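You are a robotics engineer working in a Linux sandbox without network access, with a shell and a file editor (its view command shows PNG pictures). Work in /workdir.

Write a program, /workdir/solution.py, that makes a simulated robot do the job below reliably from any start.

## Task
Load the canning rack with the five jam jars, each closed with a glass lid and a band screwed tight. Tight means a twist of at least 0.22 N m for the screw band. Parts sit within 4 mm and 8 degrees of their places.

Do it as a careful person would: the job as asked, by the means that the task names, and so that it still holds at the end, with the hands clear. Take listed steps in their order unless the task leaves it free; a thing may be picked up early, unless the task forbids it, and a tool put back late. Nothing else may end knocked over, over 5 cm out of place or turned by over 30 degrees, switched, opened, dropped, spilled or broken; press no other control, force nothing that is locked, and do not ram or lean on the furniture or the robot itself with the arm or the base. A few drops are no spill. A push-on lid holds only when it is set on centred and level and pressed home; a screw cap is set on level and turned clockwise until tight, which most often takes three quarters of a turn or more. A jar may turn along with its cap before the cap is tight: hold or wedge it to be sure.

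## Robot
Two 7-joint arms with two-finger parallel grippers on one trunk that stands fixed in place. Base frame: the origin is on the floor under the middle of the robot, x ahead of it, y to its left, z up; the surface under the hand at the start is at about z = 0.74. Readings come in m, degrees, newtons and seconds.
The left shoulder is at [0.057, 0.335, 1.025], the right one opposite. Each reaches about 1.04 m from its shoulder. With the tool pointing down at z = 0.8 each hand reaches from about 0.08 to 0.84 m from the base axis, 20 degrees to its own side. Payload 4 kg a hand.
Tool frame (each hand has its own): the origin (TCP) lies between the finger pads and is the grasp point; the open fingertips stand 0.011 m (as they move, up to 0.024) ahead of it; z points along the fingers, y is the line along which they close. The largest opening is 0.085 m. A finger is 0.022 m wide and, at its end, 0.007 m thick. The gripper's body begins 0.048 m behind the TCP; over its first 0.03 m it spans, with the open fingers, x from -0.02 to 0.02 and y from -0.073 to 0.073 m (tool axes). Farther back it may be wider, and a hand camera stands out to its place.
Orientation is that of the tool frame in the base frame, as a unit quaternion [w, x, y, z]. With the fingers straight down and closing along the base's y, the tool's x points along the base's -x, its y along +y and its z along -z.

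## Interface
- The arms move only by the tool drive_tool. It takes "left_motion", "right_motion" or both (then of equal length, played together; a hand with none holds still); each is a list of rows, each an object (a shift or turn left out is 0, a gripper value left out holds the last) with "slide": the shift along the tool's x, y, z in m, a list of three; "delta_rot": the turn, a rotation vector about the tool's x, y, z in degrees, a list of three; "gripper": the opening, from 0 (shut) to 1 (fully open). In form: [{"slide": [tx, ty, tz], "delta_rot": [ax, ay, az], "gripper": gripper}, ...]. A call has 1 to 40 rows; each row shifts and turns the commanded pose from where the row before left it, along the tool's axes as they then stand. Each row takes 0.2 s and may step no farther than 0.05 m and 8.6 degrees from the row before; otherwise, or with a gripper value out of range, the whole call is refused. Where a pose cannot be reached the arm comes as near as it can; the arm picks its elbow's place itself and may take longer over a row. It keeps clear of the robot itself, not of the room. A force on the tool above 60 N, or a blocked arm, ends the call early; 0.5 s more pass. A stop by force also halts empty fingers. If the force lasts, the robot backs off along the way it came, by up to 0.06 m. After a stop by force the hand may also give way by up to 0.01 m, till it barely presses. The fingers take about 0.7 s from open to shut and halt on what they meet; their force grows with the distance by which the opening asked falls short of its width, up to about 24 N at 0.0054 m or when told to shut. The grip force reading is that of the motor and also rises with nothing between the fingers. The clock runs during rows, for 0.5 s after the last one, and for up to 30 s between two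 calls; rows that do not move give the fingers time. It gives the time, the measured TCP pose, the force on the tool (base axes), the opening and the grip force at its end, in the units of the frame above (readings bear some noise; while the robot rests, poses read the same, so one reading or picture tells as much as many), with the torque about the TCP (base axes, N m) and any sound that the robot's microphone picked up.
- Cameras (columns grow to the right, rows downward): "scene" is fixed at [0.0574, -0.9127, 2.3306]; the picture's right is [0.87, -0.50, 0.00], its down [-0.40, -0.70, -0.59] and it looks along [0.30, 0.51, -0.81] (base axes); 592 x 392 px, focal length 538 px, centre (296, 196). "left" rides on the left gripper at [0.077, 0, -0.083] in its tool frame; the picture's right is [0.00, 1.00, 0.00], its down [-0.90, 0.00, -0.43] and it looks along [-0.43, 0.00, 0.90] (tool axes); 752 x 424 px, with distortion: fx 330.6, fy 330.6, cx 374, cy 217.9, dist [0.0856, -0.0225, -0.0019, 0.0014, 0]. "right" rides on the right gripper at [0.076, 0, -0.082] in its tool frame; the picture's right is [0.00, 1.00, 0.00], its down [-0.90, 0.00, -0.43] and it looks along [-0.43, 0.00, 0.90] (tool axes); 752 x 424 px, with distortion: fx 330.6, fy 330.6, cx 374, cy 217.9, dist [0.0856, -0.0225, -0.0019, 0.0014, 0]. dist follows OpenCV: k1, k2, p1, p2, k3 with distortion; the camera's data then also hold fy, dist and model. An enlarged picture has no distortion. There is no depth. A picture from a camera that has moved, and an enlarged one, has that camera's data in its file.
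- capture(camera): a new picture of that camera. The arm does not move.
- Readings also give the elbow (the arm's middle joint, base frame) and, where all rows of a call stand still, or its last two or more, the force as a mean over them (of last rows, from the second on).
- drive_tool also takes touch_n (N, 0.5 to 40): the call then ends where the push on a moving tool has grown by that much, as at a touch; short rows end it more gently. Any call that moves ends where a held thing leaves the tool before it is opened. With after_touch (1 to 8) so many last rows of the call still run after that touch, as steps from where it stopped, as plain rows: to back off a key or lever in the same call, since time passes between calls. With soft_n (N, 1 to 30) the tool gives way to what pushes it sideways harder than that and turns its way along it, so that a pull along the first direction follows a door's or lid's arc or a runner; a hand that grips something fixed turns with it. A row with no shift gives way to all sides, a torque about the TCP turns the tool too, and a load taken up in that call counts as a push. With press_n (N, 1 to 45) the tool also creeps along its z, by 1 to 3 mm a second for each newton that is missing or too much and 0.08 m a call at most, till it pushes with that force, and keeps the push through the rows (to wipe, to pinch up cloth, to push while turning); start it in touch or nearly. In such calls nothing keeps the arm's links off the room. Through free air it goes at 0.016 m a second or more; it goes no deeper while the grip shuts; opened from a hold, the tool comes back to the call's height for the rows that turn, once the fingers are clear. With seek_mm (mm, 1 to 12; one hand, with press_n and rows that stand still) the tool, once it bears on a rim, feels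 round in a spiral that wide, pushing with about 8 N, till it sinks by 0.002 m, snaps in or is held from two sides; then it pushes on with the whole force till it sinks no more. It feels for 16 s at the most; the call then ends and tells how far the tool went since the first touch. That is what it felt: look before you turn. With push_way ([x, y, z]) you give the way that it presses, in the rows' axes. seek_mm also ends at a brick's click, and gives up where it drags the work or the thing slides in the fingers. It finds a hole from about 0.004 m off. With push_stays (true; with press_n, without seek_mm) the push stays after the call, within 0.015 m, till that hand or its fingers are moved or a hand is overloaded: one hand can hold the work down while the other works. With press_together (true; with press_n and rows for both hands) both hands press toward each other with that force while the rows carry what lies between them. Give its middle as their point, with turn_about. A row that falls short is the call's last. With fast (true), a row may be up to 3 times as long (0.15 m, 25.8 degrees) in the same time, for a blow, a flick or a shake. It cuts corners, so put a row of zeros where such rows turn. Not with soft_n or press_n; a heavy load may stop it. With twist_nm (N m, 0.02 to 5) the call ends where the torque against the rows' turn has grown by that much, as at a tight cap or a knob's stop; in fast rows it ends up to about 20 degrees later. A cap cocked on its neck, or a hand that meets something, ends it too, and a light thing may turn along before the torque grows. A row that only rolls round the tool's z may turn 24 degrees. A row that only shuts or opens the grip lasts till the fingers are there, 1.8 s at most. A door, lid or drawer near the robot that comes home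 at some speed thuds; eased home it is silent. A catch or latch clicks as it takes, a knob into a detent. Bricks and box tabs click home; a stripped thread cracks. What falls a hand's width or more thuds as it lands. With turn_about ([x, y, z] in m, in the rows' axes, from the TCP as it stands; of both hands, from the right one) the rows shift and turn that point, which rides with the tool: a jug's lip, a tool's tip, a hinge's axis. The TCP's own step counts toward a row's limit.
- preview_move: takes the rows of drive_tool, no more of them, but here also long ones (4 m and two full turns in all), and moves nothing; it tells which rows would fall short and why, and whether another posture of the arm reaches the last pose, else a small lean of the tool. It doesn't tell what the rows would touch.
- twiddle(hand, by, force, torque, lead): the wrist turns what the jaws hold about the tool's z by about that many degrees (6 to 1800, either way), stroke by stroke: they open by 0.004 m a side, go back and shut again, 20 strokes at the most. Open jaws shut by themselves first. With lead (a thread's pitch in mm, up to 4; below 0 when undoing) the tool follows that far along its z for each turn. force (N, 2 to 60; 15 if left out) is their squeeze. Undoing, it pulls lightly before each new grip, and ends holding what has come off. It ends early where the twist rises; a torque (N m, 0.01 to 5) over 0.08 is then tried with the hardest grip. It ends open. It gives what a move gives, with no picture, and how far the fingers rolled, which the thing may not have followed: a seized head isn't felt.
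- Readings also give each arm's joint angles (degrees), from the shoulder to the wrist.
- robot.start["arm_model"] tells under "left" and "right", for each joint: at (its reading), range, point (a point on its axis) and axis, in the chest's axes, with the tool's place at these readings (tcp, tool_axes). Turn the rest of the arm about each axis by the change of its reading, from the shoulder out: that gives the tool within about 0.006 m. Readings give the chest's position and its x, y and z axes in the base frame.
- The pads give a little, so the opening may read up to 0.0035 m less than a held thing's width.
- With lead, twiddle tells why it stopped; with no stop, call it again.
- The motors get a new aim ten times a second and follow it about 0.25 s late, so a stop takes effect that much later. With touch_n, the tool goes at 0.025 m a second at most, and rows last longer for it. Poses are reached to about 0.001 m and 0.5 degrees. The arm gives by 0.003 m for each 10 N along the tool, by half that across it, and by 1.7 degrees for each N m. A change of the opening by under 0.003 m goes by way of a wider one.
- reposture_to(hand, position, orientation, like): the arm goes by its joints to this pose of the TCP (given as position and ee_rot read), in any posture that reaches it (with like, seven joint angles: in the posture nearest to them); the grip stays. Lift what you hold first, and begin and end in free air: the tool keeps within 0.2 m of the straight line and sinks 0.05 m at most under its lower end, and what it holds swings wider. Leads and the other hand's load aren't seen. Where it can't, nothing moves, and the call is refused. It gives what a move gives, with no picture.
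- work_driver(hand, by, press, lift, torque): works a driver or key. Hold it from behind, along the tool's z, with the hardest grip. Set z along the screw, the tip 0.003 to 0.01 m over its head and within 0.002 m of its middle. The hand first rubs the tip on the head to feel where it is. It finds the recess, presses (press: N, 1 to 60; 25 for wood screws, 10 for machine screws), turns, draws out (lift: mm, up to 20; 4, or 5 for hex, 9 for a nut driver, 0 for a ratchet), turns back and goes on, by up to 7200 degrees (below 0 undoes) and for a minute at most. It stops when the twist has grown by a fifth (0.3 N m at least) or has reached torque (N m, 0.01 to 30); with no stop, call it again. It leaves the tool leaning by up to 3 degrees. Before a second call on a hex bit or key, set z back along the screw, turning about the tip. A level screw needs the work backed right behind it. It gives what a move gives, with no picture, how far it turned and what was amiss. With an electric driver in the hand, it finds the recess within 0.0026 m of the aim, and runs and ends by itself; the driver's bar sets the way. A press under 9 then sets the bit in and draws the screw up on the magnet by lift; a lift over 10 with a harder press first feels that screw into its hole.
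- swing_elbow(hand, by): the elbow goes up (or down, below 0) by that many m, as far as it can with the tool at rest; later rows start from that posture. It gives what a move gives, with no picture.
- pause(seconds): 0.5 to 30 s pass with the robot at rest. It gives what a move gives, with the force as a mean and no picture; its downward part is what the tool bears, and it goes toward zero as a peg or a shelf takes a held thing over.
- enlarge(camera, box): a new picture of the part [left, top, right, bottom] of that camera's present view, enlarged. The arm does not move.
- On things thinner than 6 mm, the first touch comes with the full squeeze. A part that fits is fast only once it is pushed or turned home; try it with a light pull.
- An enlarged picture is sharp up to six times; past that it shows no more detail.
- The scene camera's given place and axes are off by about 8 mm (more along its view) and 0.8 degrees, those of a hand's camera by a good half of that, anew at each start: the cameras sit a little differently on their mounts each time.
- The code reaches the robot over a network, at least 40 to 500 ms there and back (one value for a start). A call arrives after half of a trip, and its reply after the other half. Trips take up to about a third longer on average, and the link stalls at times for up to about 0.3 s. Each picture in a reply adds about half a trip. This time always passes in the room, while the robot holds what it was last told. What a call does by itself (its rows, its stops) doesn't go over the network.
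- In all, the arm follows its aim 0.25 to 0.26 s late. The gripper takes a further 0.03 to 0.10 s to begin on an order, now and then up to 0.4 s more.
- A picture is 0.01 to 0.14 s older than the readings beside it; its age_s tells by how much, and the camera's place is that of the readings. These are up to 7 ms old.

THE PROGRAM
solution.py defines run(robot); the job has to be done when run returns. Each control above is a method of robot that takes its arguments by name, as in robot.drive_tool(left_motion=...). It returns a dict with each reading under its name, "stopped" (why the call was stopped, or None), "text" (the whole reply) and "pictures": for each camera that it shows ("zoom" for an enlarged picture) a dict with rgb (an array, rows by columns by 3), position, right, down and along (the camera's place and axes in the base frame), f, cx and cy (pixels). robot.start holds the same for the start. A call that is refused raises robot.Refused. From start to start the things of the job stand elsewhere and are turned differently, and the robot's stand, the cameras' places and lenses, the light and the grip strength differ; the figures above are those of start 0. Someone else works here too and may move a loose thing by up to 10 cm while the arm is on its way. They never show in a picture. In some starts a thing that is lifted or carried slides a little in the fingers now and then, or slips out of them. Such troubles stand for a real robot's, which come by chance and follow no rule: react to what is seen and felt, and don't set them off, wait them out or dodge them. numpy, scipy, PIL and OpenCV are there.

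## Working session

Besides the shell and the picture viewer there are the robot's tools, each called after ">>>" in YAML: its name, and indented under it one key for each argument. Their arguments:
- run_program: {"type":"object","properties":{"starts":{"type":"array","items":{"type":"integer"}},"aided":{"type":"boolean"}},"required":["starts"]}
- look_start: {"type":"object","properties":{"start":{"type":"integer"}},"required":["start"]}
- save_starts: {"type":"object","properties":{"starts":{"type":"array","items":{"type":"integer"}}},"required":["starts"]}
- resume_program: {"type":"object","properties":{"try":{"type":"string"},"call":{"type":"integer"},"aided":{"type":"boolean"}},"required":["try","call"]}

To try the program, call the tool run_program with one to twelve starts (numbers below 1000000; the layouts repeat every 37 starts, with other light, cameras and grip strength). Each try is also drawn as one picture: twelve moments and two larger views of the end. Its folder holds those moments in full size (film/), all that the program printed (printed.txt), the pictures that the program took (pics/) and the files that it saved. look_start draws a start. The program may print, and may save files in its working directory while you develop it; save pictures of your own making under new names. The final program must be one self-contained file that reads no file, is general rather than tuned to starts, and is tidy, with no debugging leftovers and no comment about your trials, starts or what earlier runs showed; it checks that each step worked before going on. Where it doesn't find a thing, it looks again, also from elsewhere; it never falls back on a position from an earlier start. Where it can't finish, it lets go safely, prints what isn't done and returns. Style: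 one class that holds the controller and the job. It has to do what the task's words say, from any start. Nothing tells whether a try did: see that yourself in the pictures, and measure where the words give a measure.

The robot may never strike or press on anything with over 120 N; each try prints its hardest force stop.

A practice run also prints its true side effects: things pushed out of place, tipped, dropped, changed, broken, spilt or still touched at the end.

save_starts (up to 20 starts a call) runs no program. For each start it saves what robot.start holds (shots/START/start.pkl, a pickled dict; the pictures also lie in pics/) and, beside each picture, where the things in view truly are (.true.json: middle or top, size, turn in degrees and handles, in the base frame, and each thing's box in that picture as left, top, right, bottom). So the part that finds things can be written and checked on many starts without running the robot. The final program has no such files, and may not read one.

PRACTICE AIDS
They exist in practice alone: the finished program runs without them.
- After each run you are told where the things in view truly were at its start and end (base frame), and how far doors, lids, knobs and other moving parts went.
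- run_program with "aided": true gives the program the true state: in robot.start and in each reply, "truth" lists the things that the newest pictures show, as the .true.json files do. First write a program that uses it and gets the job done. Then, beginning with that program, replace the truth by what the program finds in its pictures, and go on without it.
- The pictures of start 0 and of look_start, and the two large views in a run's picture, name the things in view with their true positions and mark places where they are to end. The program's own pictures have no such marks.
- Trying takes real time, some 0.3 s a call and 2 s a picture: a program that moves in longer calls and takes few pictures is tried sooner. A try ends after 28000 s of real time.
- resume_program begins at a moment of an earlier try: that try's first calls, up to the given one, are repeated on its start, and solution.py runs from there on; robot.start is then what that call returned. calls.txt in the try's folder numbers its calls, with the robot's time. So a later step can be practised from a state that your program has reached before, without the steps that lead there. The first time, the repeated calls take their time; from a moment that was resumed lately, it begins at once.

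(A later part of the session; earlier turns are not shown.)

```bash
cd /workdir && wc -l dev/main.py dev/tail.py && sed -n 1,420p dev/main.py
```

```text
  979 dev/main.py
   55 dev/tail.py
 1034 total
"""Close five jam jars with a glass lid and a screw band each, and load them into the canning rack.

Each jar is closed on a clear spot of the table, where one hand can hold it while the other
tightens the band, and is then set into a ring of the rack.

A pose is (x, y, z, heading, tilt): the fingers close along a level line, heading is the side that
the hand's camera is on, and tilt swings the fingertips from straight down toward that side.
A thing's foot is the middle of its underside.  Lengths are in m and angles in degrees.
"""
from types import SimpleNamespace

import cv2
import numpy as np
from scipy.optimize import least_squares, minimize
from scipy.spatial import cKDTree
from scipy.spatial.transform import Rotation

UP = np.array([0.0, 0.0, 1.0])
TABLE = 0.74
SIDE = {'left': 1, 'right': -1}
OTHER = {'left': 'right', 'right': 'left'}
SHOULDER = {hand: np.array([0.057, 0.335 * side, 1.025]) for hand, side in SIDE.items()}
UPPER_ARM, FOREARM, HAND = 0.4208, 0.3143, 0.3095
CAMERA = np.array([0.077, 0.0, -0.083])
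WIDEST = 0.085
CRUISE = TABLE + 0.15       # an empty hand at this height passes over everything
HOLD_TILT, HOLD_HEIGHT = 75, 0.038
PITCH, THREAD = 0.005, 455  # the band's lead for each turn, and its turn from first touch to seat
TIGHT = 0.4                 # N m, with a good margin over the 0.22 asked for

# The rack: its plate's height, and the plate's holes and the wire rings as complex x + iy.
PLATE = TABLE + 0.005
HOLES = np.concatenate([radius * np.exp(2j * np.pi * np.arange(n) / n) for radius, n in
                        ((0.015, 6), (0.035, 14), (0.055, 22), (0.075, 30), (0.095, 38))])
RINGS = 0.07j * np.exp(2j * np.pi * np.arange(5) / 5)

# rims: the round edges that show, as outline() takes them.
# patches: (radius, height, colour, share); at least that share of that circle has that colour.
# grip: the heights over the foot of the middle of the grip and of the lowest fingertip.
# seat: how high over a jar's foot the part's foot is put.
SHAPES = {
    'jar': SimpleNamespace(
        radius=0.027, height=0.086, grip=(0.056, 0.040), seat=0,
        rims=[(0.0195, 0.086, 1), (0.0232, 0.086, -1), (0.0235, 0.0725, 1), (0.019, 0.076, -1)],
        patches=[(0.004, 0.081, 'warm', 0.8), (0.011, 0.081, 'warm', 0.85),
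                 (0.014, np.linspace(0.012, 0.076, 16), 'jam', 0.12)]),
    'lid': SimpleNamespace(
        radius=0.023, height=0.016, grip=(0.0115, 0.0055), seat=0.079,
        rims=[(0.023, 0.016, 0), (0.023, 0.0085, 0)],
        patches=[(0.006, 0.013, 'glass', 0.8), (0.015, 0.013, 'glass', 0.85)]),
    'band': SimpleNamespace(
        radius=0.028, height=0.024, grip=(0.015, 0.004), seat=0.080,
        rims=[(0.0277, 0.024, 0), (0.017, 0.024, 0)],
        patches=[(0.0225, 0.024, 'brass', 0.6), (0.008, 0.024, 'dim', 0.6)]),
    'lidded jar': SimpleNamespace(
        radius=0.027, height=0.095,
        rims=[(0.023, 0.095, 0), (0.023, 0.0875, 1), (0.0235, 0.0725, 1)],
        patches=[(0.013, 0.092, 'glass', 0.7)]),
    'closed jar': SimpleNamespace(
        radius=0.028, height=0.098, grip=(0.084, 0.068), seat=0,
        rims=[(0.0277, 0.098, 0), (0.017, 0.098, 0)],
        patches=[(0.0225, 0.098, 'brass', 0.6), (0.008, 0.096, 'glass', 0.5)]),
    'rack': SimpleNamespace(
        radius=0.107, height=0.005, rims=[(0.107, 0.005, 0)],
        patches=[(0.03, 0.005, 'steel', 0.6), (0.101, 0.005, 'steel', 0.6)]),
    'ring': SimpleNamespace(radius=0.033, height=0.029, rims=[(0.0295, 0.0275, 0), (0.0325, 0.0275, 0)]),
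    'spot': SimpleNamespace(radius=0, height=0),
}


# ---------------------------------------------------------------------------------- seeing

def mounted(picture, mount):
    """A view: a picture with its camera, corrected by the shift and turn of the camera's mount."""
    u, _, vt = np.linalg.svd(np.array([picture[k] for k in ('right', 'down', 'along')]).T)
    return SimpleNamespace(
        rgb=picture['rgb'], origin=picture['position'] + u @ vt @ mount[:3],
        axes=u @ vt @ Rotation.from_rotvec(mount[3:]).as_matrix(),
        focal=np.array([picture['f'], picture.get('fy', picture['f'])]),
        centre=np.array([picture['cx'], picture['cy']]), dist=picture.get('dist', [0] * 5))


def study(view):
    """Add to a view its edges and a mask for each colour, white-balanced on the blue table."""
    smooth = cv2.GaussianBlur(view.rgb.astype(np.float32), (0, 0), 1.2)
    some = smooth[::4, ::4].reshape(-1, 3)
    some = some[(some[:, 2] > 1.15 * some[:, 0]) & (some[:, 1] > 30)]
    gain = [0.73, 1, 1.12] / np.median(some, 0) if len(some) else 1 / 128
    hue, saturation, value = cv2.split(cv2.cvtColor(smooth * np.float32(gain), cv2.COLOR_RGB2HSV))
    blue = (abs(hue - 205) < 22) & (saturation > 0.15)
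    glare = smooth.min(2) > 200
    masks = dict(table=blue & (value > 0.2),
                 dim=blue | (value < 0.65),
                 jam=(hue < 33) & (saturation > 0.42) | (hue < 50) & (saturation > 0.78),
                 warm=(hue < 55) & (saturation > 0.1) & (value > 0.25) | glare | ~blue & (value > 1.6),
                 brass=(abs(hue - 66) < 34) & (saturation > 0.15) & (value > 0.25) | glare,
                 glass=~blue & (saturation < 0.52) & (value > 0.45),
                 steel=~blue & (saturation < 0.4) & (value > 0.35) | glare)
    view.masks = {name: mask.astype(np.float32) for name, mask in masks.items()}
    # An edge is a vector of length 0 to 1 at twice the angle of its normal, so its sign is moot.
    gx, gy = (cv2.Sobel(smooth, -1, k, 1 - k) / 8 for k in (1, 0))
    edges = np.stack([(gx * gx - gy * gy).sum(2), (2 * gx * gy).sum(2)], -1)
    slope = np.sqrt(np.linalg.norm(edges, axis=2, keepdims=True)) + 1e-3
    view.edges = edges / (slope * (slope + 5))
    return view


def project(view, points):
    """The pixels of base-frame points; those behind or far beside the camera fall off the picture."""
    q = (points - view.origin) @ view.axes
    x, y = ((q[..., k] / np.maximum(q[..., 2], 1e-4)).clip(-3, 3) for k in (0, 1))
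    k1, k2, p1, p2, k3 = view.dist
    r2 = np.minimum(x * x + y * y, 2.5)
    k = 1 + r2 * (k1 + r2 * (k2 + r2 * k3))
    return view.centre + view.focal * np.stack([x * k + 2 * p1 * x * y + p2 * (r2 + 2 * x * x),
                                                y * k + 2 * p2 * x * y + p1 * (r2 + 2 * y * y)], -1)


def sample(image, pixels):
    """The image's values at rows and columns of pixels, zero outside it."""
    pixels = pixels.astype(np.float32)
    return np.concatenate([cv2.remap(image, pixels[i:i + 30000], None, cv2.INTER_LINEAR)
                           for i in range(0, len(pixels), 30000)])


def grid(centre, half, step):
    """A level square of points about centre."""
    steps = step * np.arange(-round(half / step), round(half / step) + 1)
    x, y = np.meshgrid(steps, steps)
    return centre + np.stack([x, y, 0 * x], -1)


def circle(radius, height, count=48):
    """Points of a circle about the z axis."""
    angle = 2 * np.pi * np.arange(count) / count
    return np.c_[radius * np.cos(angle), radius * np.sin(angle), np.full(count, height)]


def outline(view, feet, rims, axes=np.eye(3)):
    """For each foot, how well (up to 1) the rims of a round thing there would lie on edges.

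    A rim is (radius, height, side); side is 1 if only its near half shows, -1 if only its far
    half, and else 0.
    """
    total = count = 0
    for radius, height, side in rims:
        points = feet[:, None] + circle(radius, height) @ axes.T
        pixels = project(view, points)
        along = np.angle((np.roll(pixels, 1, 1) - np.roll(pixels, -1, 1)) @ [1, 1j])
        shown = side * np.sum((view.origin - points) * (circle(1, 0) @ axes.T), 2) >= 0
        edge = sample(view.edges, pixels) @ [1, 1j]
        total = total - np.sum(shown * (edge * np.exp(-2j * along)).real, 1)
        count = count + shown.sum(1)
    return total / np.maximum(count, 1)


def find(view, kind, near, reach):
    """The things of one kind that seem to stand within reach of near, at its height, with scores."""
    shape = SHAPES[kind]
    feet = grid(near, reach, 0.003).reshape(-1, 3)
    for radius, height, colour, share in shape.patches + [(shape.radius + 0.018, shape.height, 'table', 0.2)]:
        for stride, least in ((5, 0.1), (1, share)):
            pixels = project(view, feet[:, None] + circle(radius, height, 16)[::stride])
            feet = feet[sample(view.masks[colour], pixels).mean(1) >= least]
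            if not len(feet):
                return []
    feet = (feet[:, None] + grid(0 * UP, 0.001, 0.001).reshape(-1, 3)).reshape(-1, 3)
    scores = outline(view, feet, shape.rims)
    found = []
    while scores.max() > 0.3:
        best = feet[scores.argmax()]
        scores[np.linalg.norm(feet - best, axis=1) < 1.7 * shape.radius] = 0
        close = grid(best, 0.002, 0.00025).reshape(-1, 3)
        fit = outline(view, close, shape.rims)
        found.append(SimpleNamespace(kind=kind, foot=close[fit.argmax()], axis=UP, score=fit.max()))
    return found


def fit_held(view, rims, foot, heading):
    """The score, the foot and the lean toward heading of a thing that may have slid in the fingers."""
    def axes(lean):
        return Rotation.from_euler('yz', [lean, heading], degrees=True).as_matrix()

    def scores(shifts, lean):
        return (outline(view, foot + shifts @ axes(0).T / 1000, rims, axes(lean))
                - 0.012 * min(abs(lean), 8) - 0.002 * np.linalg.norm(shifts, axis=1))

    shifts = np.mgrid[-12:13, 0:1, -26:7].reshape(3, -1).T
    leans = range(-24, 25, 6)
    table = np.array([scores(shifts, lean) for lean in leans])
    i, k = np.unravel_index(table.argmax(), table.shape)
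    guess = np.r_[shifts[k], leans[i] / 2]
    fit = minimize(lambda x: -scores(x[None, :3], 2 * x[3])[0], guess, method='Nelder-Mead',
                   options=dict(initial_simplex=guess + 0.6 * np.eye(5, 4), xatol=0.05, fatol=0.001))
    return -fit.fun, foot + axes(0) @ fit.x[:3] / 1000, 2 * fit.x[3]


def middle(thing):
    return thing.foot + thing.axis * SHAPES[thing.kind].height / 2


def apart(a, b):
    """The level distance between points."""
    return np.linalg.norm(a[..., :2] - b[..., :2], axis=-1)


def hidden(view, thing, others):
    """Whether the other things already account for the part of the picture where thing would be."""
    taken = np.zeros(view.rgb.shape[:2], np.float32)
    for other in others:
        shape = SHAPES[other.kind]
        hull = project(view, other.foot + np.r_[circle(shape.radius, 0), circle(shape.radius, shape.height)])
        cv2.fillConvexPoly(taken, cv2.convexHull(hull.round().astype(np.int32)), 1)
    shape = SHAPES[thing.kind]
    return sample(taken, project(view, thing.foot + circle(0.7 * shape.radius, shape.height)[None])).mean() > 0.5


def bare(view, thing):
    """Whether the view shows the table where the thing would be."""
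    shape = SHAPES[thing.kind]
    points = middle(thing) + circle(0.7 * shape.radius, 0)
    return sample(view.masks['table'], project(view, points[None])).mean() > 0.7


def on_rack(rack, places):
    """The base-frame points of places on the plate of a rack at (x, y, turn in radians)."""
    w = rack[0] + 1j * rack[1] + places * np.exp(1j * rack[2])
    return np.stack([w.real, w.imag, np.full(w.shape, PLATE)], -1)


def match_rack(view, rack, shift, turn):
    """The rack's pose within shift and turn of a guess, and the holes seen (pixels, places), or None."""
    step = 0.0005
    plane = grid(np.r_[rack[:2], PLATE], 0.105 + shift, step)
    grey = sample(cv2.cvtColor(view.rgb, cv2.COLOR_RGB2GRAY), project(view, plane))
    shade = grey / (cv2.medianBlur(grey, 27) + 1.0)
    deepest = cv2.erode(shade, np.ones((13, 13)))
    dark = (shade < (1 + deepest) / 2) & (deepest < 0.75)
    _, _, stats, middles = cv2.connectedComponentsWithStats(dark.astype(np.uint8))
    w, h, area = stats[:, 2:].T
    round_ = (np.minimum(w, h) >= 7) & (np.maximum(w, h) <= 13) & (abs(w - h) <= 2) & (area > 0.68 * w * h)
    spots = plane[0, 0] + np.c_[middles[round_] * step, np.zeros(round_.sum())]

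    most, best = 0, rack
    for angle in rack[2] + np.radians(sorted(range(-turn, turn + 1), key=abs)):
        votes = (spots[:, None] - on_rack([0, 0, angle], HOLES))[..., :2].reshape(-1, 2)
        votes = votes[apart(votes, rack) < shift]
        if len(votes):
            tree = cKDTree(votes)
            count = sum(tree.query_ball_point(votes, r, return_length=True) for r in (0.001, 0.002, 0.003))
            if count.max() > most:
                most, best = count.max(), np.r_[votes[count.argmax()], angle]
    for limit in (0.004, 0.0025):
        gap, index = cKDTree(on_rack(best, HOLES)).query(spots)
        seen, holes = spots[gap < limit], HOLES[index[gap < limit]]
        if len(seen) < max(10, 0.75 * np.sum(apart(spots, best) < 0.1)):
            return None
        best = least_squares(lambda r: (on_rack(r, holes) - seen).ravel(), best).x
    return best, project(view, seen), holes


def fit_mount(sightings, rack):
    """The camera's mount and the rack's pose that explain sightings of (picture, pixels, holes).

    Each picture may be off by a fraction of a millimetre of its own, as the arm's readings are.
    """
    def misfit(x):
        errors = [(project(mounted(picture, x[:6]), on_rack(x[6:9], holes) + own) - pixels).ravel() / 0.3
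                  for (picture, pixels, holes), own in zip(sightings, x[9:].reshape(-1, 3))]
        return np.concatenate(errors + [x[:6] / 0.007, x[9:] / 0.0007])

    x = least_squares(misfit, np.r_[np.zeros(6), rack, np.zeros(3 * len(sightings))],
                      loss='soft_l1', f_scale=3, x_scale=0.001).x
    return x[:6], x[6:9]


# ---------------------------------------------------------------------------------- the arm's geometry

def frame(heading, tilt):
    """The tool's axes, as columns."""
    h, t = np.radians(np.broadcast_arrays(heading, tilt))
    out, t = np.stack([np.cos(h), np.sin(h), 0 * h], -1), t[..., None]
    x, z = np.cos(t) * out + np.sin(t) * UP, np.sin(t) * out - np.cos(t) * UP
    return np.stack([x, np.cross(z, x), z], -1)


def pose_at(point, offset, heading, tilt):
    """The poses that bring a point of the tool (offset, in its axes) to a point of the room."""
    position = point - frame(heading, tilt) @ offset
    return np.stack(np.broadcast_arrays(*np.moveaxis(position, -1, 0), heading, tilt), -1).astype(float)


def raised(pose, by):
    return pose + [0, 0, by, 0, 0]


def bearing(hand, point):
    return np.degrees(np.arctan2(point[..., 1] - SHOULDER[hand][1], point[..., 0] - SHOULDER[hand][0]))


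def posture(hand, poses):
    """With the elbow up: the wrist's distance from the shoulder, and the wrist's roll, bend and spin."""
    axes = frame(poses[..., 3], poses[..., 4])
    wrist = poses[..., :3] - HAND * axes[..., 2] - SHOULDER[hand]
    stretch = np.linalg.norm(wrist, axis=-1)
    cosine = (stretch ** 2 + FOREARM ** 2 - UPPER_ARM ** 2) / (2 * stretch * FOREARM)
    dip = np.arccos(cosine.clip(-1, 1)) - np.arcsin(wrist[..., 2] / stretch)
    forearm = frame(np.degrees(np.arctan2(wrist[..., 1], wrist[..., 0])), 90 - np.degrees(dip))
    m = np.swapaxes(forearm, -1, -2) @ axes
    return (stretch, *np.degrees([np.arctan2(-m[..., 1, 2], -m[..., 0, 2]), np.arccos(m[..., 2, 2].clip(-1, 1)),
                                  np.arctan2(-m[..., 2, 1], m[..., 2, 0])]))


def comfortable(hand, poses, slack=0):
    """Which poses keep the arm off its limits and off a straight wrist, where that would flip over."""
    stretch, roll, bend, spin = posture(hand, poses)
    return ((abs(stretch - 0.489) < 0.227 + 0.002 * slack) & (abs(roll) < 125 + 2 * slack)
            & (abs(bend - 64) < 45 + slack) & (abs(spin) < 145 + 2 * slack))


def within_reach(hand, poses, far=0.724):
    """The poses, drawn level toward the shoulder or pushed off it as far as the arm needs."""
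    wrist = poses[..., :3] - HAND * frame(poses[..., 3], poses[..., 4])[..., 2] - SHOULDER[hand]
    level = np.linalg.norm(wrist[..., :2], axis=-1, keepdims=True)
    low, high = (np.sqrt(np.maximum(limit ** 2 - wrist[..., 2:] ** 2, 1e-4)) for limit in (0.258, far))
    return np.concatenate([poses[..., :2] + wrist[..., :2] * (level.clip(low, high) / level - 1), poses[..., 2:]], -1)


def view_pose(hand, point, heading, tilt, angle, z):
    """The pose at height z whose camera sees the point at that angle from the fingers' direction."""
    camera, ray = frame(heading, tilt) @ CAMERA, frame(heading, tilt - angle)[:, 2]
    position = point + ray * (z + camera[2] - point[2]) / ray[2] - camera
    return within_reach(hand, np.r_[position, heading, tilt], 0.71)


def fingertip(opening):
    """How far the fingertips stand ahead of the tool's origin."""
    return np.sqrt(0.0572 ** 2 - (opening / 2 - 0.005) ** 2) - 0.0327


def grip_offset(radius, level, lowest, tilt):
    """Where in the tool's axes the table point under a grip at that level is."""
    t = np.radians(tilt)
    x = -0.006 * np.sin(t)
    z = fingertip(2 * radius) - min((level - lowest - (0.011 - abs(x)) * abs(np.sin(t))) / np.cos(t), 0.019)
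    return np.array([x - level * np.sin(t), 0, z + level * np.cos(t)])


def hand_balls(opening):
    """Balls (x, y, z, radius) in the tool's axes that fill the fingers, the wrist and the camera."""
    finger = [(x, opening / 2 + r, fingertip(opening) - back, r) for back, r, half in
              ((0.004, 0.004, 0.007), (0.016, 0.006, 0.006), (0.03, 0.009, 0.005), (0.05, 0.016, 0.005))
              for x in (-half, half)] + [(0, 0.053, -0.068, 0.02)]
    return np.array(finger + [(x, -y, z, r) for x, y, z, r in finger]
                    + [(0, 0, z, 0.046) for z in (-0.1, -0.14, -0.19, -0.25)]
                    + [(0, 0, -HAND, 0.062), (0.082, 0, -0.094, 0.033), (0.055, 0, -0.165, 0.045)])


def gaps(poses, balls, posts):
    """How far each ball's middle is beside and over each post (x, y, radius, top), at each pose."""
    centres = poses[..., None, :3] + balls[:, :3] @ np.swapaxes(frame(poses[..., 3], poses[..., 4]), -1, -2)
    return apart(centres[..., None, :], posts) - posts[:, 2], centres[..., 2:] - posts[:, 3]


def room(poses, balls, posts):
    """The least distance between the balls and the posts at each pose."""
    beside, over = gaps(poses, balls, posts)
    distance = np.hypot(beside.clip(0), over.clip(0)) + np.maximum(beside, over).clip(None, 0)
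    return (distance - balls[:, 3:]).min((-1, -2))


def crowding(clearance):
    """The cost of having so little room."""
    return 4000 * (0.008 - clearance).clip(0) + 300 * (0.03 - clearance).clip(0)


def longest_arc(headings, allowed):
    """The highest and the lowest heading of the longest unbroken run of allowed ones."""
    index = np.flatnonzero(allowed)
    if not len(index):
        raise RuntimeError('there is no room to turn the band')
    run = max(np.split(index, np.flatnonzero(np.diff(index) > 1) + 1), key=len)
    return headings[run[-1]], headings[run[0]]


# ---------------------------------------------------------------------------------- controller and job

class Canner:
    """Drives the two arms through the job.  A step that fails raises RuntimeError."""

    def __init__(self, robot):
        self.robot = robot
        self.now = robot.start
        self.aim = {hand: self.measured(hand) for hand in SIDE}
        self.heading = {hand: bearing(hand, self.aim[hand][0]) - side * self.now[hand + '_joint angles'][6]
                        for hand, side in SIDE.items()}
        self.mount = {hand: np.zeros(6) for hand in SIDE}
        self.parked = set()
        self.held = None        # the thing being carried, with its hand, offset, tilt and origin
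        self.rack = None        # x, y and turn
        self.rings = [SimpleNamespace(kind='ring', foot=None, axis=UP, filled=False) for _ in RINGS]
        self.things = []        # what lies loose on the table
        self.jar = None         # the jar in work
        self.turned = 0         # how far its band is screwed on
        self.tight = False

    # ------------------------------------------------------------------ moving

    def measured(self, hand):
        return (np.array(self.now[hand + '_position']),
                Rotation.from_quat(np.roll(self.now[hand + '_ee_rot'], -1)).as_matrix())

    def pose(self, hand):
        """The commanded pose, with its heading unwound."""
        position, axes = self.aim[hand]
        turn = np.degrees(np.arctan2(axes[0, 1], -axes[1, 1])) - self.heading[hand]
        return np.r_[position, self.heading[hand] + (turn + 180) % 360 - 180,
                     np.degrees(np.arctan2(axes[2, 0], -axes[2, 2]))]

    def drive(self, hand, poses, opening=None, **guard):
```

```bash
cd /workdir && sed -n 420,1100p dev/main.py
```

```text
    def drive(self, hand, poses, opening=None, **guard):
        """Play the poses as rows.  Returns whether the guard (a touch or a twist) ended them."""
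        self.parked.discard(hand)
        for first in range(0, len(poses), 40):
            part, rows = poses[first:first + 40], []
            position, axes = self.aim[hand]
            for pose in part:
                turned = frame(*pose[3:])
                rows.append({'slide': (axes.T @ (pose[:3] - position)).tolist(),
                             'delta_rot': Rotation.from_matrix(axes.T @ turned).as_rotvec(degrees=True).tolist()})
                position, axes = pose[:3], turned
            if opening is not None:
                rows[0]['gripper'] = min(opening / WIDEST, 1)
            self.now = self.robot.drive_tool(**{hand + '_motion': rows}, **guard)
            self.aim[hand], self.heading[hand] = (position, axes), part[len(part) // 2][3]
            stopped = self.now['stopped']
            if stopped or 'out of reach' in self.now['text']:
                self.aim[hand] = self.measured(hand)
                if guard and stopped and 'asked' in stopped:
                    return True
                raise RuntimeError(stopped or f'the {hand} hand fell short of its aim')
        return False

    def move(self, hand, *goals, step=0.04, opening=None, **guard):
        """Go through the goals along straight lines.  Returns whether the guard ended the move."""
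        legs = []
        for a, b in zip((self.pose(hand),) + goals, goals):
            count = max(np.linalg.norm((b - a)[:3]) / step, np.linalg.norm((b - a)[3:]) / 7.5)
            legs.append(np.linspace(a, b, int(count) + 2)[1:])
        return self.drive(hand, within_reach(hand, np.concatenate(legs)), opening, **guard)

    def settle(self, hand, pose):
        """Take out what the arm, in free air, is still off its position."""
        for _ in range(3):
            position = self.measured(hand)[0]
            if apart(position, pose) < 0.0006 and abs(position[2] - pose[2]) < 0.001:
                break
            self.aim[hand] = (position, self.aim[hand][1])
            self.move(hand, pose)

    def grip(self, hand, opening):
        """Set the fingers and return how far apart they end."""
        self.now = self.robot.drive_tool(**{hand + '_motion': [{'gripper': min(opening / WIDEST, 1)}]})
        if self.now['stopped']:
            self.aim[hand] = self.measured(hand)
        return self.now[hand + '_opening']

    def take_hold(self, hand, kind):
        if abs(self.grip(hand, 0) - 2 * SHAPES[kind].radius) > 0.004:
            raise RuntimeError(f'the fingers did not close on the {kind}')

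    def rise(self, hand, z=CRUISE):
        pose = self.pose(hand)
        if pose[2] < z - 0.002:
            self.move(hand, raised(pose, z - pose[2]), step=0.015 if self.held else 0.03)

    def travel(self, hand, goal, opening=None):
        """Take an empty hand to a pose over everything; it hangs straight on the way where it must."""
        self.rise(hand)
        start = self.pose(hand)
        direct = comfortable(hand, within_reach(hand, np.linspace(start, goal, 20)), slack=6).all()
        stops = [] if direct else [pose * [1, 1, 1, 1, 0] for pose in (start, goal)]
        self.move(hand, *stops, goal, opening=opening)
        self.aim[hand] = self.measured(hand)

    def carry(self, goal):
        """Take the held thing to a pose or, if things are in the way, to just high enough over it."""
        hand, radius = self.held.hand, SHAPES[self.held.kind].radius
        start = self.pose(hand)
        line = np.linspace(start, goal, 40) * [1, 1, 0, 1, 1]
        balls = np.r_[hand_balls(2 * radius), [[*self.held.offset, radius + 0.01]]]
        beside, over = gaps(line, balls, self.posts())
        below = np.r_[balls[:-1, 3] + 0.008, 0.022][:, None]
        z = max((below - over)[beside < balls[:, 3:] + 0.012].max(), start[2], goal[2])
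        self.rise(hand, z)
        self.move(hand, raised(goal, z - goal[2]), step=0.03)

    def straighten(self, hand):
        """Bring the arm back to the posture that the plans assume: elbow up, wrist bent down."""
        pose, side = self.pose(hand), SIDE[hand]
        _, roll, bend, spin = posture(hand, pose)
        joints = self.now[hand + '_joint angles']
        toward = bearing(hand, pose[:3] - HAND * frame(*pose[3:])[:, 2])
        try:
            if joints[5] < 0 or abs(joints[4] - side * roll) > 100:
                self.now = self.robot.reposture_to(
                    hand=hand, position=[*pose[:2], max(pose[2], CRUISE + 0.06)],
                    orientation=np.roll(Rotation.from_matrix(frame(*pose[3:])).as_quat(), 1).tolist(),
                    like=[-side * toward, 35, 0, joints[3], side * roll, bend, side * spin])
            elif abs((self.now[hand + '_elbow'] - SHOULDER[hand]) @ frame(toward, 0)[:, 1]) > 0.09:
                self.now = self.robot.swing_elbow(hand=hand, by=0.3)
        except self.robot.Refused:
            return
        self.aim[hand] = self.measured(hand)

    def park(self, hand):
        if hand not in self.parked:
            self.travel(hand, np.array([0.38, 0.58 * SIDE[hand], CRUISE + 0.08, 0, 0]), WIDEST)
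            self.straighten(hand)
            self.parked.add(hand)

    def use(self, hand):
        """Give the table to one hand."""
        self.park(OTHER[hand])
        self.rise(hand)
        self.straighten(hand)

    # ------------------------------------------------------------------ looking

    def capture(self, hand):
        return self.robot.capture(camera=hand)['pictures'][hand]

    def look(self, hand):
        return study(mounted(self.capture(hand), self.mount[hand]))

    def overview(self, round_):
        """(hand, picture) pairs that cover the table; each round takes them from other places."""
        stands = ([(0.42, 0.3), (0.68, 0.3)], [(0.55, 0.1), (0.74, 0.2), (0.58, 0.5)],
                  [(0.36, 0.12), (0.36, 0.52), (0.72, 0.48)])[round_]
        pictures = []
        for hand in sorted(SIDE, key=lambda hand: hand in self.parked):
            self.use(hand)
            for x, y in stands:
                self.travel(hand, np.array([x, y * SIDE[hand], TABLE + 0.31, 0, 25]), WIDEST)
                pictures.append((hand, self.capture(hand)))
        return pictures

    def calibrate(self, hand, near):
        """Find the rack from several sides, and with it how this hand's camera really sits."""
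        self.use(hand)
        rack, sightings = np.r_[near[:2], 0], []
        for side, tilt, z in ((85, 25, 0.92), (0, 0, 0.9), (-85, 25, 0.92), (-100, 0, 0.9), (-20, 15, 1.02)):
            centre = np.r_[rack[:2], PLATE]
            self.travel(hand, view_pose(hand, centre, bearing(hand, centre) + side, tilt, 18, z), WIDEST)
            picture = self.capture(hand)
            view = mounted(picture, self.mount[hand])
            match = match_rack(view, rack, *((0.025, 4) if sightings else (0.12, 90)))
            if match:
                rack = match[0]
                sightings.append((picture, *match[1:]))
        if len(sightings) < 4:
            raise RuntimeError('the rack is not where it was seen')
        self.mount[hand], rack = fit_mount(sightings, rack)
        # The holes look the same after half a turn; the rings do not.
        views = [study(mounted(picture, self.mount[hand])) for picture, _, _ in sightings]
        self.set_rack(max((rack, rack + [0, 0, np.pi]), key=lambda rack: sum(
            outline(view, on_rack(rack, RINGS), SHAPES['ring'].rims).sum() for view in views)))

    def set_rack(self, rack):
        self.rack = rack
        for ring, foot in zip(self.rings, on_rack(rack, RINGS)):
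            ring.foot = foot

    def fixtures(self):
        """The rack, its rings and the jars in them."""
        return ([SimpleNamespace(kind='rack', foot=np.r_[self.rack[:2], TABLE], axis=UP)] + self.rings
                + [SimpleNamespace(kind='closed jar', foot=ring.foot, axis=UP) for ring in self.rings if ring.filled])

    def posts(self, *but):
        """The table and all that stands on it, but for some things, as posts (x, y, radius, top)."""
        return np.array([(0, 0, 9, TABLE)] + [
            (*thing.foot[:2], SHAPES[thing.kind].radius, thing.foot[2] + SHAPES[thing.kind].height)
            for thing in self.things + self.fixtures() if not any(thing is other for other in but)])

    def wanted(self):
        """How many things of each kind should lie on the table."""
        left = sum(not ring.filled for ring in self.rings)
        stage = ('jar', 'lidded jar', 'closed jar').index(self.jar.kind) if self.jar else 0
        return {'closed jar': stage == 2, 'band': left - (stage == 2), 'lidded jar': stage == 1,
                'jar': left - (stage > 0), 'lid': left - (stage > 0)}

    def survey(self):
        """Find the rack and the loose things, looking from more places while any are missing."""
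        pictures = []
        for round_ in range(3):
            pictures += self.overview(round_)
            views = [study(mounted(picture, self.mount[hand])) for hand, picture in pictures]
            if self.rack is None:
                racks = [rack for view in views for rack in find(view, 'rack', np.r_[view.origin[:2], TABLE], 0.45)
                         if not any(bare(other, rack) for other in views)]
                if not racks:
                    continue
                near = max(racks, key=lambda rack: rack.score).foot
                try:
                    for hand in sorted(SIDE, key=lambda hand: hand in self.parked):
                        self.calibrate(hand, near)
                except RuntimeError:
                    self.rack = None
                    raise
                views = [study(mounted(picture, self.mount[hand])) for hand, picture in pictures]
            else:
                self.locate(min(views, key=lambda view: apart(view.origin, self.rack)), self.rings[0])
            self.take_stock(views)
            if len(self.things) == sum(self.wanted().values()):
                return
        if self.rack is None:
            raise RuntimeError('the rack is not in sight')

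    def take_stock(self, views):
        """List the loose things that some view shows and no view denies."""
        wanted = self.wanted()
        seen = [(thing, view) for view in views for kind in wanted if wanted[kind]
                for thing in find(view, kind, np.r_[view.origin[:2], TABLE], 0.45)]
        for thing, view in seen:
            if self.jar and thing.kind == self.jar.kind and apart(thing.foot, self.jar.foot) < 0.015:
                thing.score += 0.2
        self.things = []
        for thing, view in sorted(seen, key=lambda pair: -pair[0].score):
            others = self.things + self.fixtures()
            if (thing.score > 0.5 and wanted[thing.kind] and not hidden(view, thing, others)
                    and not any(bare(other, thing) for other in views)):
                wanted[thing.kind] -= 1
                self.things.append(thing)
        if self.jar:
            begun = [thing for thing in self.things if thing.kind == self.jar.kind != 'jar']
            self.jar = begun[0] if begun else None

    def locate(self, view, thing):
        """Update where a thing is from a view of it.  Returns whether it shows."""
        if thing.kind == 'ring':
            match = match_rack(view, self.rack, 0.006, 3) or match_rack(view, self.rack, 0.12, 45)
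            if not match or len(match[1]) < 25 and apart(match[0], self.rack) > 0.006:
                return False
            self.set_rack(match[0])
        elif thing.kind != 'spot':
            others = [other for other in self.things + self.fixtures() if other is not thing]
            heights = np.arange(-0.001, 0.008, 0.002) if thing.kind == 'closed jar' else [0]
            seen = [twin for z in heights for twin in find(view, thing.kind, np.r_[thing.foot[:2], TABLE + z], 0.13)
                    if twin.score > 0.45 and (apart(twin.foot, thing.foot) < 0.01 or not hidden(view, twin, others))]
            if not seen:
                return False
            thing.foot = max(seen, key=lambda twin: twin.score - 2 * apart(twin.foot, thing.foot)).foot
        return True

    def sight(self, hand, thing, heading, tilt, z):
        """Find a thing from close by; if it does not show, from higher up.  Returns the view."""
        for higher, angle in ((0, 10 if self.held else 24), (0.07, 8), (0.15, 10 if self.held else 30)):
            top = thing.foot + SHAPES[thing.kind].height * UP
            pose = view_pose(hand, top, heading, tilt, angle, z + higher)
            if self.held:
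                self.carry(pose)
            else:
                self.travel(hand, pose, 2 * SHAPES[thing.kind].radius + 0.026)
            view = self.look(hand)
            if self.locate(view, thing):
                return view
        raise RuntimeError(f'the {thing.kind} is not where it was')

    def check_grip(self, view):
        """See how the held thing sits in the fingers, and return how far it has slid."""
        held = self.held
        position, axes = self.measured(held.hand)
        pose = self.pose(held.hand)
        score, foot, lean = fit_held(view, SHAPES[held.kind].rims, position + axes @ held.offset, pose[3])
        if score < 0.35:
            return 0
        offset = axes.T @ (foot - position) * [1, 0, 1]
        slid = np.linalg.norm(offset - held.offset)
        if slid > 0.002 or abs(lean) > 3:
            held.offset, held.tilt = offset, pose[4] + lean
        return slid

    # ------------------------------------------------------------------ planning

    def stances(self, hand, point, offset, tilt, opening, posts):
        """The poses all round that bring offset to point, and each one's cost, infinite out of reach."""
        poses = pose_at(point, offset, bearing(hand, point) + np.arange(-140, 141, 5), tilt)
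        cost = crowding(room(poses, hand_balls(opening), posts[1:])) + 0.08 * abs(posture(hand, poses)[3])
        return poses, np.where(comfortable(hand, poses) & comfortable(hand, raised(poses, 0.05)), cost, np.inf)

    def plan(self, thing, target):
        """The hand, its grip's offset and its grasp that best take a thing to a target."""
        shape, posts, plans = SHAPES[thing.kind], self.posts(thing, target), []
        for hand in SIDE:
            for tilt in range(0, 56, 5):
                offset = grip_offset(shape.radius, *shape.grip, tilt)
                grasps, cost = self.stances(hand, thing.foot, offset, tilt, 2 * shape.radius + 0.026, posts)
                _, then = self.stances(hand, target.foot + shape.seat * UP, offset, tilt,
                                       2 * shape.radius + 0.01, posts)
                plans.append((cost.min() + then.min() + tilt + 8 * (hand in self.parked),
                              hand, offset, grasps[cost.argmin()]))
        cost, *plan = min(plans, key=lambda plan: plan[0])
        if cost == np.inf:
            raise RuntimeError(f'no hand can take the {thing.kind} to the {target.kind}')
        return plan

    def workplace(self, jar, spots):
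        """(cost, spot, hand, pose) of the best way to hold a jar from the side at one of the spots."""
        posts = self.posts(jar)[1:]
        clearance = (apart(spots[:, None], posts) - posts[:, 2]).min(1) - 0.05
        far = np.max([apart(spots, shoulder) for shoulder in SHOULDER.values()], 0)
        options = [(np.inf, None, None, None)]
        for hand, side in SIDE.items():
            for heading in -side * np.arange(20, 121, 10):
                holds = [pose_at(spots + HOLD_HEIGHT * UP, 0.006 * UP, heading, HOLD_TILT * k) for k in (1, 0.7, 0.4)]
                turns = [pose_at(spots + 0.15 * UP, 0 * UP, heading + k, 0) for k in (-15, 15)]
                able = np.all([comfortable(hand, pose) for pose in holds]
                              + [comfortable(OTHER[hand], pose) for pose in turns], 0) & (clearance > -0.005)
                if able.any():
                    cost = (crowding(room(holds[0][able], hand_balls(WIDEST), posts) - 0.004)
                            + crowding(clearance[able]) + 100 * abs(far[able] - 0.62)
                            + 0.1 * abs(heading + 60 * side) + 4 * (hand == 'right'))
                    options.append((cost.min(), spots[able][cost.argmin()], hand, holds[0][able][cost.argmin()]))
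        return min(options, key=lambda option: option[0])

    def nearest(self, kind, point):
        things = [thing for thing in self.things if thing.kind == kind]
        if not things:
            raise RuntimeError(f'no {kind} is in sight')
        return min(things, key=lambda thing: apart(thing.foot, point))

    # ------------------------------------------------------------------ handling

    def pick(self, thing, plan):
        """Grip a thing, once it is seen at rest, as plan() says: by (hand, offset, grasp)."""
        for _ in range(6):
            hand, offset, grasp = plan()
            before = thing.foot
            self.use(hand)
            self.sight(hand, thing, *grasp[3:], max(CRUISE, thing.foot[2] + SHAPES[thing.kind].height + 0.06))
            if apart(thing.foot, before) < 0.004:
                break
        else:
            raise RuntimeError(f'the {thing.kind} does not keep still')
        grasp[:3] += thing.foot - before
        over = raised(grasp, thing.foot[2] + SHAPES[thing.kind].height + 0.035 - grasp[2])
        self.move(hand, raised(grasp, self.pose(hand)[2] - grasp[2]), over, step=0.025)
        self.aim[hand] = self.measured(hand)
        if self.move(hand, grasp, step=0.02, touch_n=6):
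            raise RuntimeError(f'the hand met something on its way down to the {thing.kind}')
        self.settle(hand, grasp)
        self.take_hold(hand, thing.kind)
        position, axes = self.measured(hand)
        thing.hand, thing.offset, thing.tilt = hand, axes.T @ (thing.foot - position) * [1, 0, 1], grasp[4]

    def fetch(self, thing, target):
        """Pick a thing up and set it on or into a target; the fingers still hold it."""
        self.pick(thing, lambda: self.plan(thing, target))
        self.things = [other for other in self.things if other is not thing]
        self.held = thing
        if self.check_grip(self.look(thing.hand)) > 0.006:
            self.held = None
            raise RuntimeError(f'the {thing.kind} sits badly in the fingers')
        self.put(target)

    def stance_for(self, target):
        """The heading at which to put the held thing, and how far the hand can turn on from there."""
        held, shape = self.held, SHAPES[self.held.kind]
        poses, cost = self.stances(held.hand, target.foot + shape.seat * UP * (target.kind != 'spot'), held.offset,
                                   held.tilt, 2 * shape.radius + 0.01, self.posts(target))
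        if cost.min() == np.inf:
            raise RuntimeError(f'the {target.kind} is out of reach')
        ways = within_reach(held.hand, raised(np.linspace(self.pose(held.hand), poses, 20), 0.04))
        cost += 30 * ~comfortable(held.hand, ways, slack=6).all(0)
        if held.kind != 'band':
            return poses[cost.argmin(), 3], 0
        first, last = longest_arc(poses[:, 3], cost < cost.min() + 25)
        return first, first - last

    def put(self, target):
        """Set the held thing on or into a target, and feel that it goes all the way down."""
        held, hand = self.held, self.held.hand
        seat = SHAPES[held.kind].seat * (target.kind != 'spot')
        rim = SHAPES[target.kind].height - seat
        nudges = [0 * UP, 0 * UP, *circle(0.0015, 0, 4), *circle(0.003, 0, 6)]
        for attempt, nudge in enumerate(nudges):
            for _ in range(6 if attempt in (0, 1, 6) else 0):
                heading, held.arc = self.stance_for(target)
                before = target.foot
                z = pose_at(target.foot, held.offset, heading, held.tilt)[2] + seat + rim + 0.03
                self.check_grip(self.sight(hand, target, heading, held.tilt, z))
                if apart(target.foot, before) < 0.004:
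                    break
            home = pose_at(target.foot + seat * UP + nudge, held.offset, heading, held.tilt)
            over = raised(home, rim + 0.006)
            if apart(self.pose(hand), over) > 0.008:
                self.carry(over)
            self.move(hand, over, step=0.015)
            self.settle(hand, over)
            self.move(hand, raised(home, -0.009), step=0.005, touch_n=6 if 'jar' in held.kind else 3)
            position, axes = self.measured(hand)
            if position[2] - home[2] < max(0.6 * rim, 0.02 * (target.kind == 'spot')):
                self.aim[hand] = (self.aim[hand][0], self.aim[hand][1])
                self.move(hand, raised(home, position[2] - home[2]))
                held.foot = np.r_[(position + axes @ held.offset)[:2], target.foot[2]]
                return
            self.move(hand, raised(home, max(rim, position[2] - home[2]) + 0.006))
        raise RuntimeError(f'the {held.kind} does not go down at the {target.kind}')

    def release(self):
        held, self.held = self.held, None
        self.grip(held.hand, 2 * SHAPES[held.kind].radius + 0.01)
        self.rise(held.hand)

    def stroke(self, hand, offset, by):
        """Turn the gripped band clockwise, bearing lightly on it and following it down the thread."""
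        pose = self.pose(hand)
        turns = np.linspace(0, by, int(by / 8) + 2)
        pivots = pose[:3] + frame(*pose[3:]) @ offset - np.outer(PITCH * turns / 360, UP)
        poses = pose_at(pivots, offset, pose[3] - turns, pose[4])
        self.drive(hand, np.r_[raised(poses, -0.004), poses[-1:]])
        self.turned += by

    def twist_home(self, hand, last):
        """Turn the gripped band on as far as heading last.  Returns whether it got tight."""
        while (pose := self.pose(hand))[3] > last + 3:
            turns = np.arange(0, pose[3] - last, 3)
            if not self.drive(hand, pose - np.outer(turns, [0, 0, PITCH / 360, 1, 0]), twist_nm=0.2):
                break
            for count in range(10):
                self.move(hand, self.pose(hand) - [0, 0, 0, 2, 0])
                twist = self.now[hand + '_wrist_torque'][2]
                if twist > TIGHT:
                    return True
                if count > 1 and twist < 0.1:
                    break
        return False

    # ------------------------------------------------------------------ the job

    def make_room(self):
        """Choose a jar if none is in work, and move it if it cannot be held where it stands."""
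        spots = grid(np.array([0.5, 0, TABLE]), 0.24, 0.02)[:, 4:-3].reshape(-1, 3)
        jars = [self.jar] if self.jar else [thing for thing in self.things if thing.kind == 'jar']
        for jar in jars:
            if self.workplace(jar, np.r_[jar.foot[:2], TABLE][None])[0] < (45 if self.jar else 25):
                self.jar = jar
                return
        spot = self.workplace(self.jar, spots)[1]
        jar = self.jar or self.nearest('jar', self.rack if spot is None else spot)
        spot = self.workplace(jar, spots)[1]
        if spot is None:
            raise RuntimeError('there is no room to close a jar')
        if apart(spot, jar.foot) > 0.015:
            self.fetch(jar, SimpleNamespace(kind='spot', foot=spot))
            self.things.append(jar)
            self.release()
        self.jar = jar

    def put_lid_on(self):
        self.fetch(self.nearest('lid', self.jar.foot), self.jar)
        self.jar.kind = 'lidded jar'
        self.release()

    def put_band_on(self):
        band = self.nearest('band', self.jar.foot)
        self.fetch(band, self.jar)
        self.jar.kind, self.turned, self.tight, self.held = 'closed jar', 0, False, None
        self.stroke(band.hand, band.offset, band.arc)
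        self.grip(band.hand, 0.07)
        self.rise(band.hand)

    def tighten(self):
        """Run the band down with one hand, then hold the jar with the other and twist it tight."""
        jar, shape = self.jar, SHAPES['closed jar']
        offset = grip_offset(shape.radius, 0.089, 0.078, 0)
        stance = SimpleNamespace()

        def plan():
            cost, _, stance.holder, stance.hold = self.workplace(jar, np.r_[jar.foot[:2], TABLE][None])
            if cost > 100:
                raise RuntimeError('there is no room to hold the jar')
            hand = OTHER[stance.holder]
            poses, cost = self.stances(hand, jar.foot, offset, 0, 0.07, self.posts(jar))
            stance.first, stance.last = longest_arc(poses[:, 3], cost < 40)
            return hand, offset, pose_at(jar.foot, offset, stance.first, 0)

        def regrip(heading):
            self.grip(hand, 0.066)
            self.move(hand, np.r_[self.pose(hand)[:3], heading, 0])

        self.pick(jar, plan)
        hand, holder = jar.hand, stance.holder
        while self.turned < THREAD:
            self.stroke(hand, offset, min(THREAD + 15 - self.turned, stance.first - stance.last))
            if self.turned < THREAD:
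                regrip(stance.first)
                self.take_hold(hand, 'band')

        # The hands' cameras and knuckles pass each other only while both face the same way.
        heading = stance.hold[3]
        first, last = min(heading + 40, stance.first), max(heading - 25, stance.last)
        regrip(first)
        hold = pose_at(np.r_[self.measured(hand)[0][:2], TABLE + HOLD_HEIGHT], 0.006 * UP, heading, HOLD_TILT)
        behind = pose_at(hold[:3], 0.075 * UP, heading, HOLD_TILT)
        self.travel(holder, raised(behind, CRUISE - behind[2]), WIDEST)
        try:
            if self.move(holder, behind, hold, step=0.02, touch_n=7):
                raise RuntimeError('the holding hand met something on its way to the jar')
            self.settle(holder, hold)
            self.take_hold(holder, 'jar')
            for _ in range(int(1.5 * THREAD / (first - last))):
                self.take_hold(hand, 'band')
                self.tight = self.twist_home(hand, last)
                if self.tight:
                    break
                regrip(first)
            else:
                raise RuntimeError('the band turns without getting tight')
        finally:
            self.grip(hand, 0.07)
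            self.grip(holder, WIDEST)
            self.move(holder, behind, step=0.02)
            self.park(holder)

    def load(self):
        """Set the closed jar into the farthest empty ring, and see that it stands there."""
        jar = self.jar
        ring = max((ring for ring in self.rings if not ring.filled), key=lambda ring: ring.foot[0])
        self.fetch(jar, ring)
        ring.filled, self.jar = True, None
        self.release()

    def next_step(self):
        if not self.jar:
            self.make_room()
        elif self.jar.kind == 'jar':
            self.put_lid_on()
        elif self.jar.kind == 'lidded jar':
            self.put_band_on()
        elif not self.tight:
            self.make_room()
            self.tighten()
        else:
            self.load()

    def let_go(self):
        """Put back what is still held, open the hands and take them out of the way."""
        held = self.held
        if held and abs(self.now[held.hand + '_opening'] - 2 * SHAPES[held.kind].radius) < 0.008:
            try:
                self.put(SimpleNamespace(kind='spot', foot=held.foot))
            except RuntimeError as trouble:
                print(f'Could not put the {held.kind} back: {trouble}')
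        self.held = None
        for hand in SIDE:
            if hand not in self.parked:
                self.grip(hand, self.now[hand + '_opening'] + 0.012)
                self.park(hand)

    def work(self):
        troubles, sure = 0, False
        while not all(ring.filled for ring in self.rings) and troubles < 6:
            try:
                if not sure:
                    self.let_go()
                    self.survey()
                    sure = True
                self.next_step()
            except (RuntimeError, self.robot.Refused) as trouble:
                print(f'At {self.now["t"]} s: {trouble}')
                troubles, sure = troubles + 1, False
        self.let_go()
        left = sum(not ring.filled for ring in self.rings)
        print(f'Not done: {left} of the five jars are not closed and in the rack.' if left else
              'Done: five jars are closed tight and stand in the rack.')


def run(robot):
    Canner(robot).work()
```

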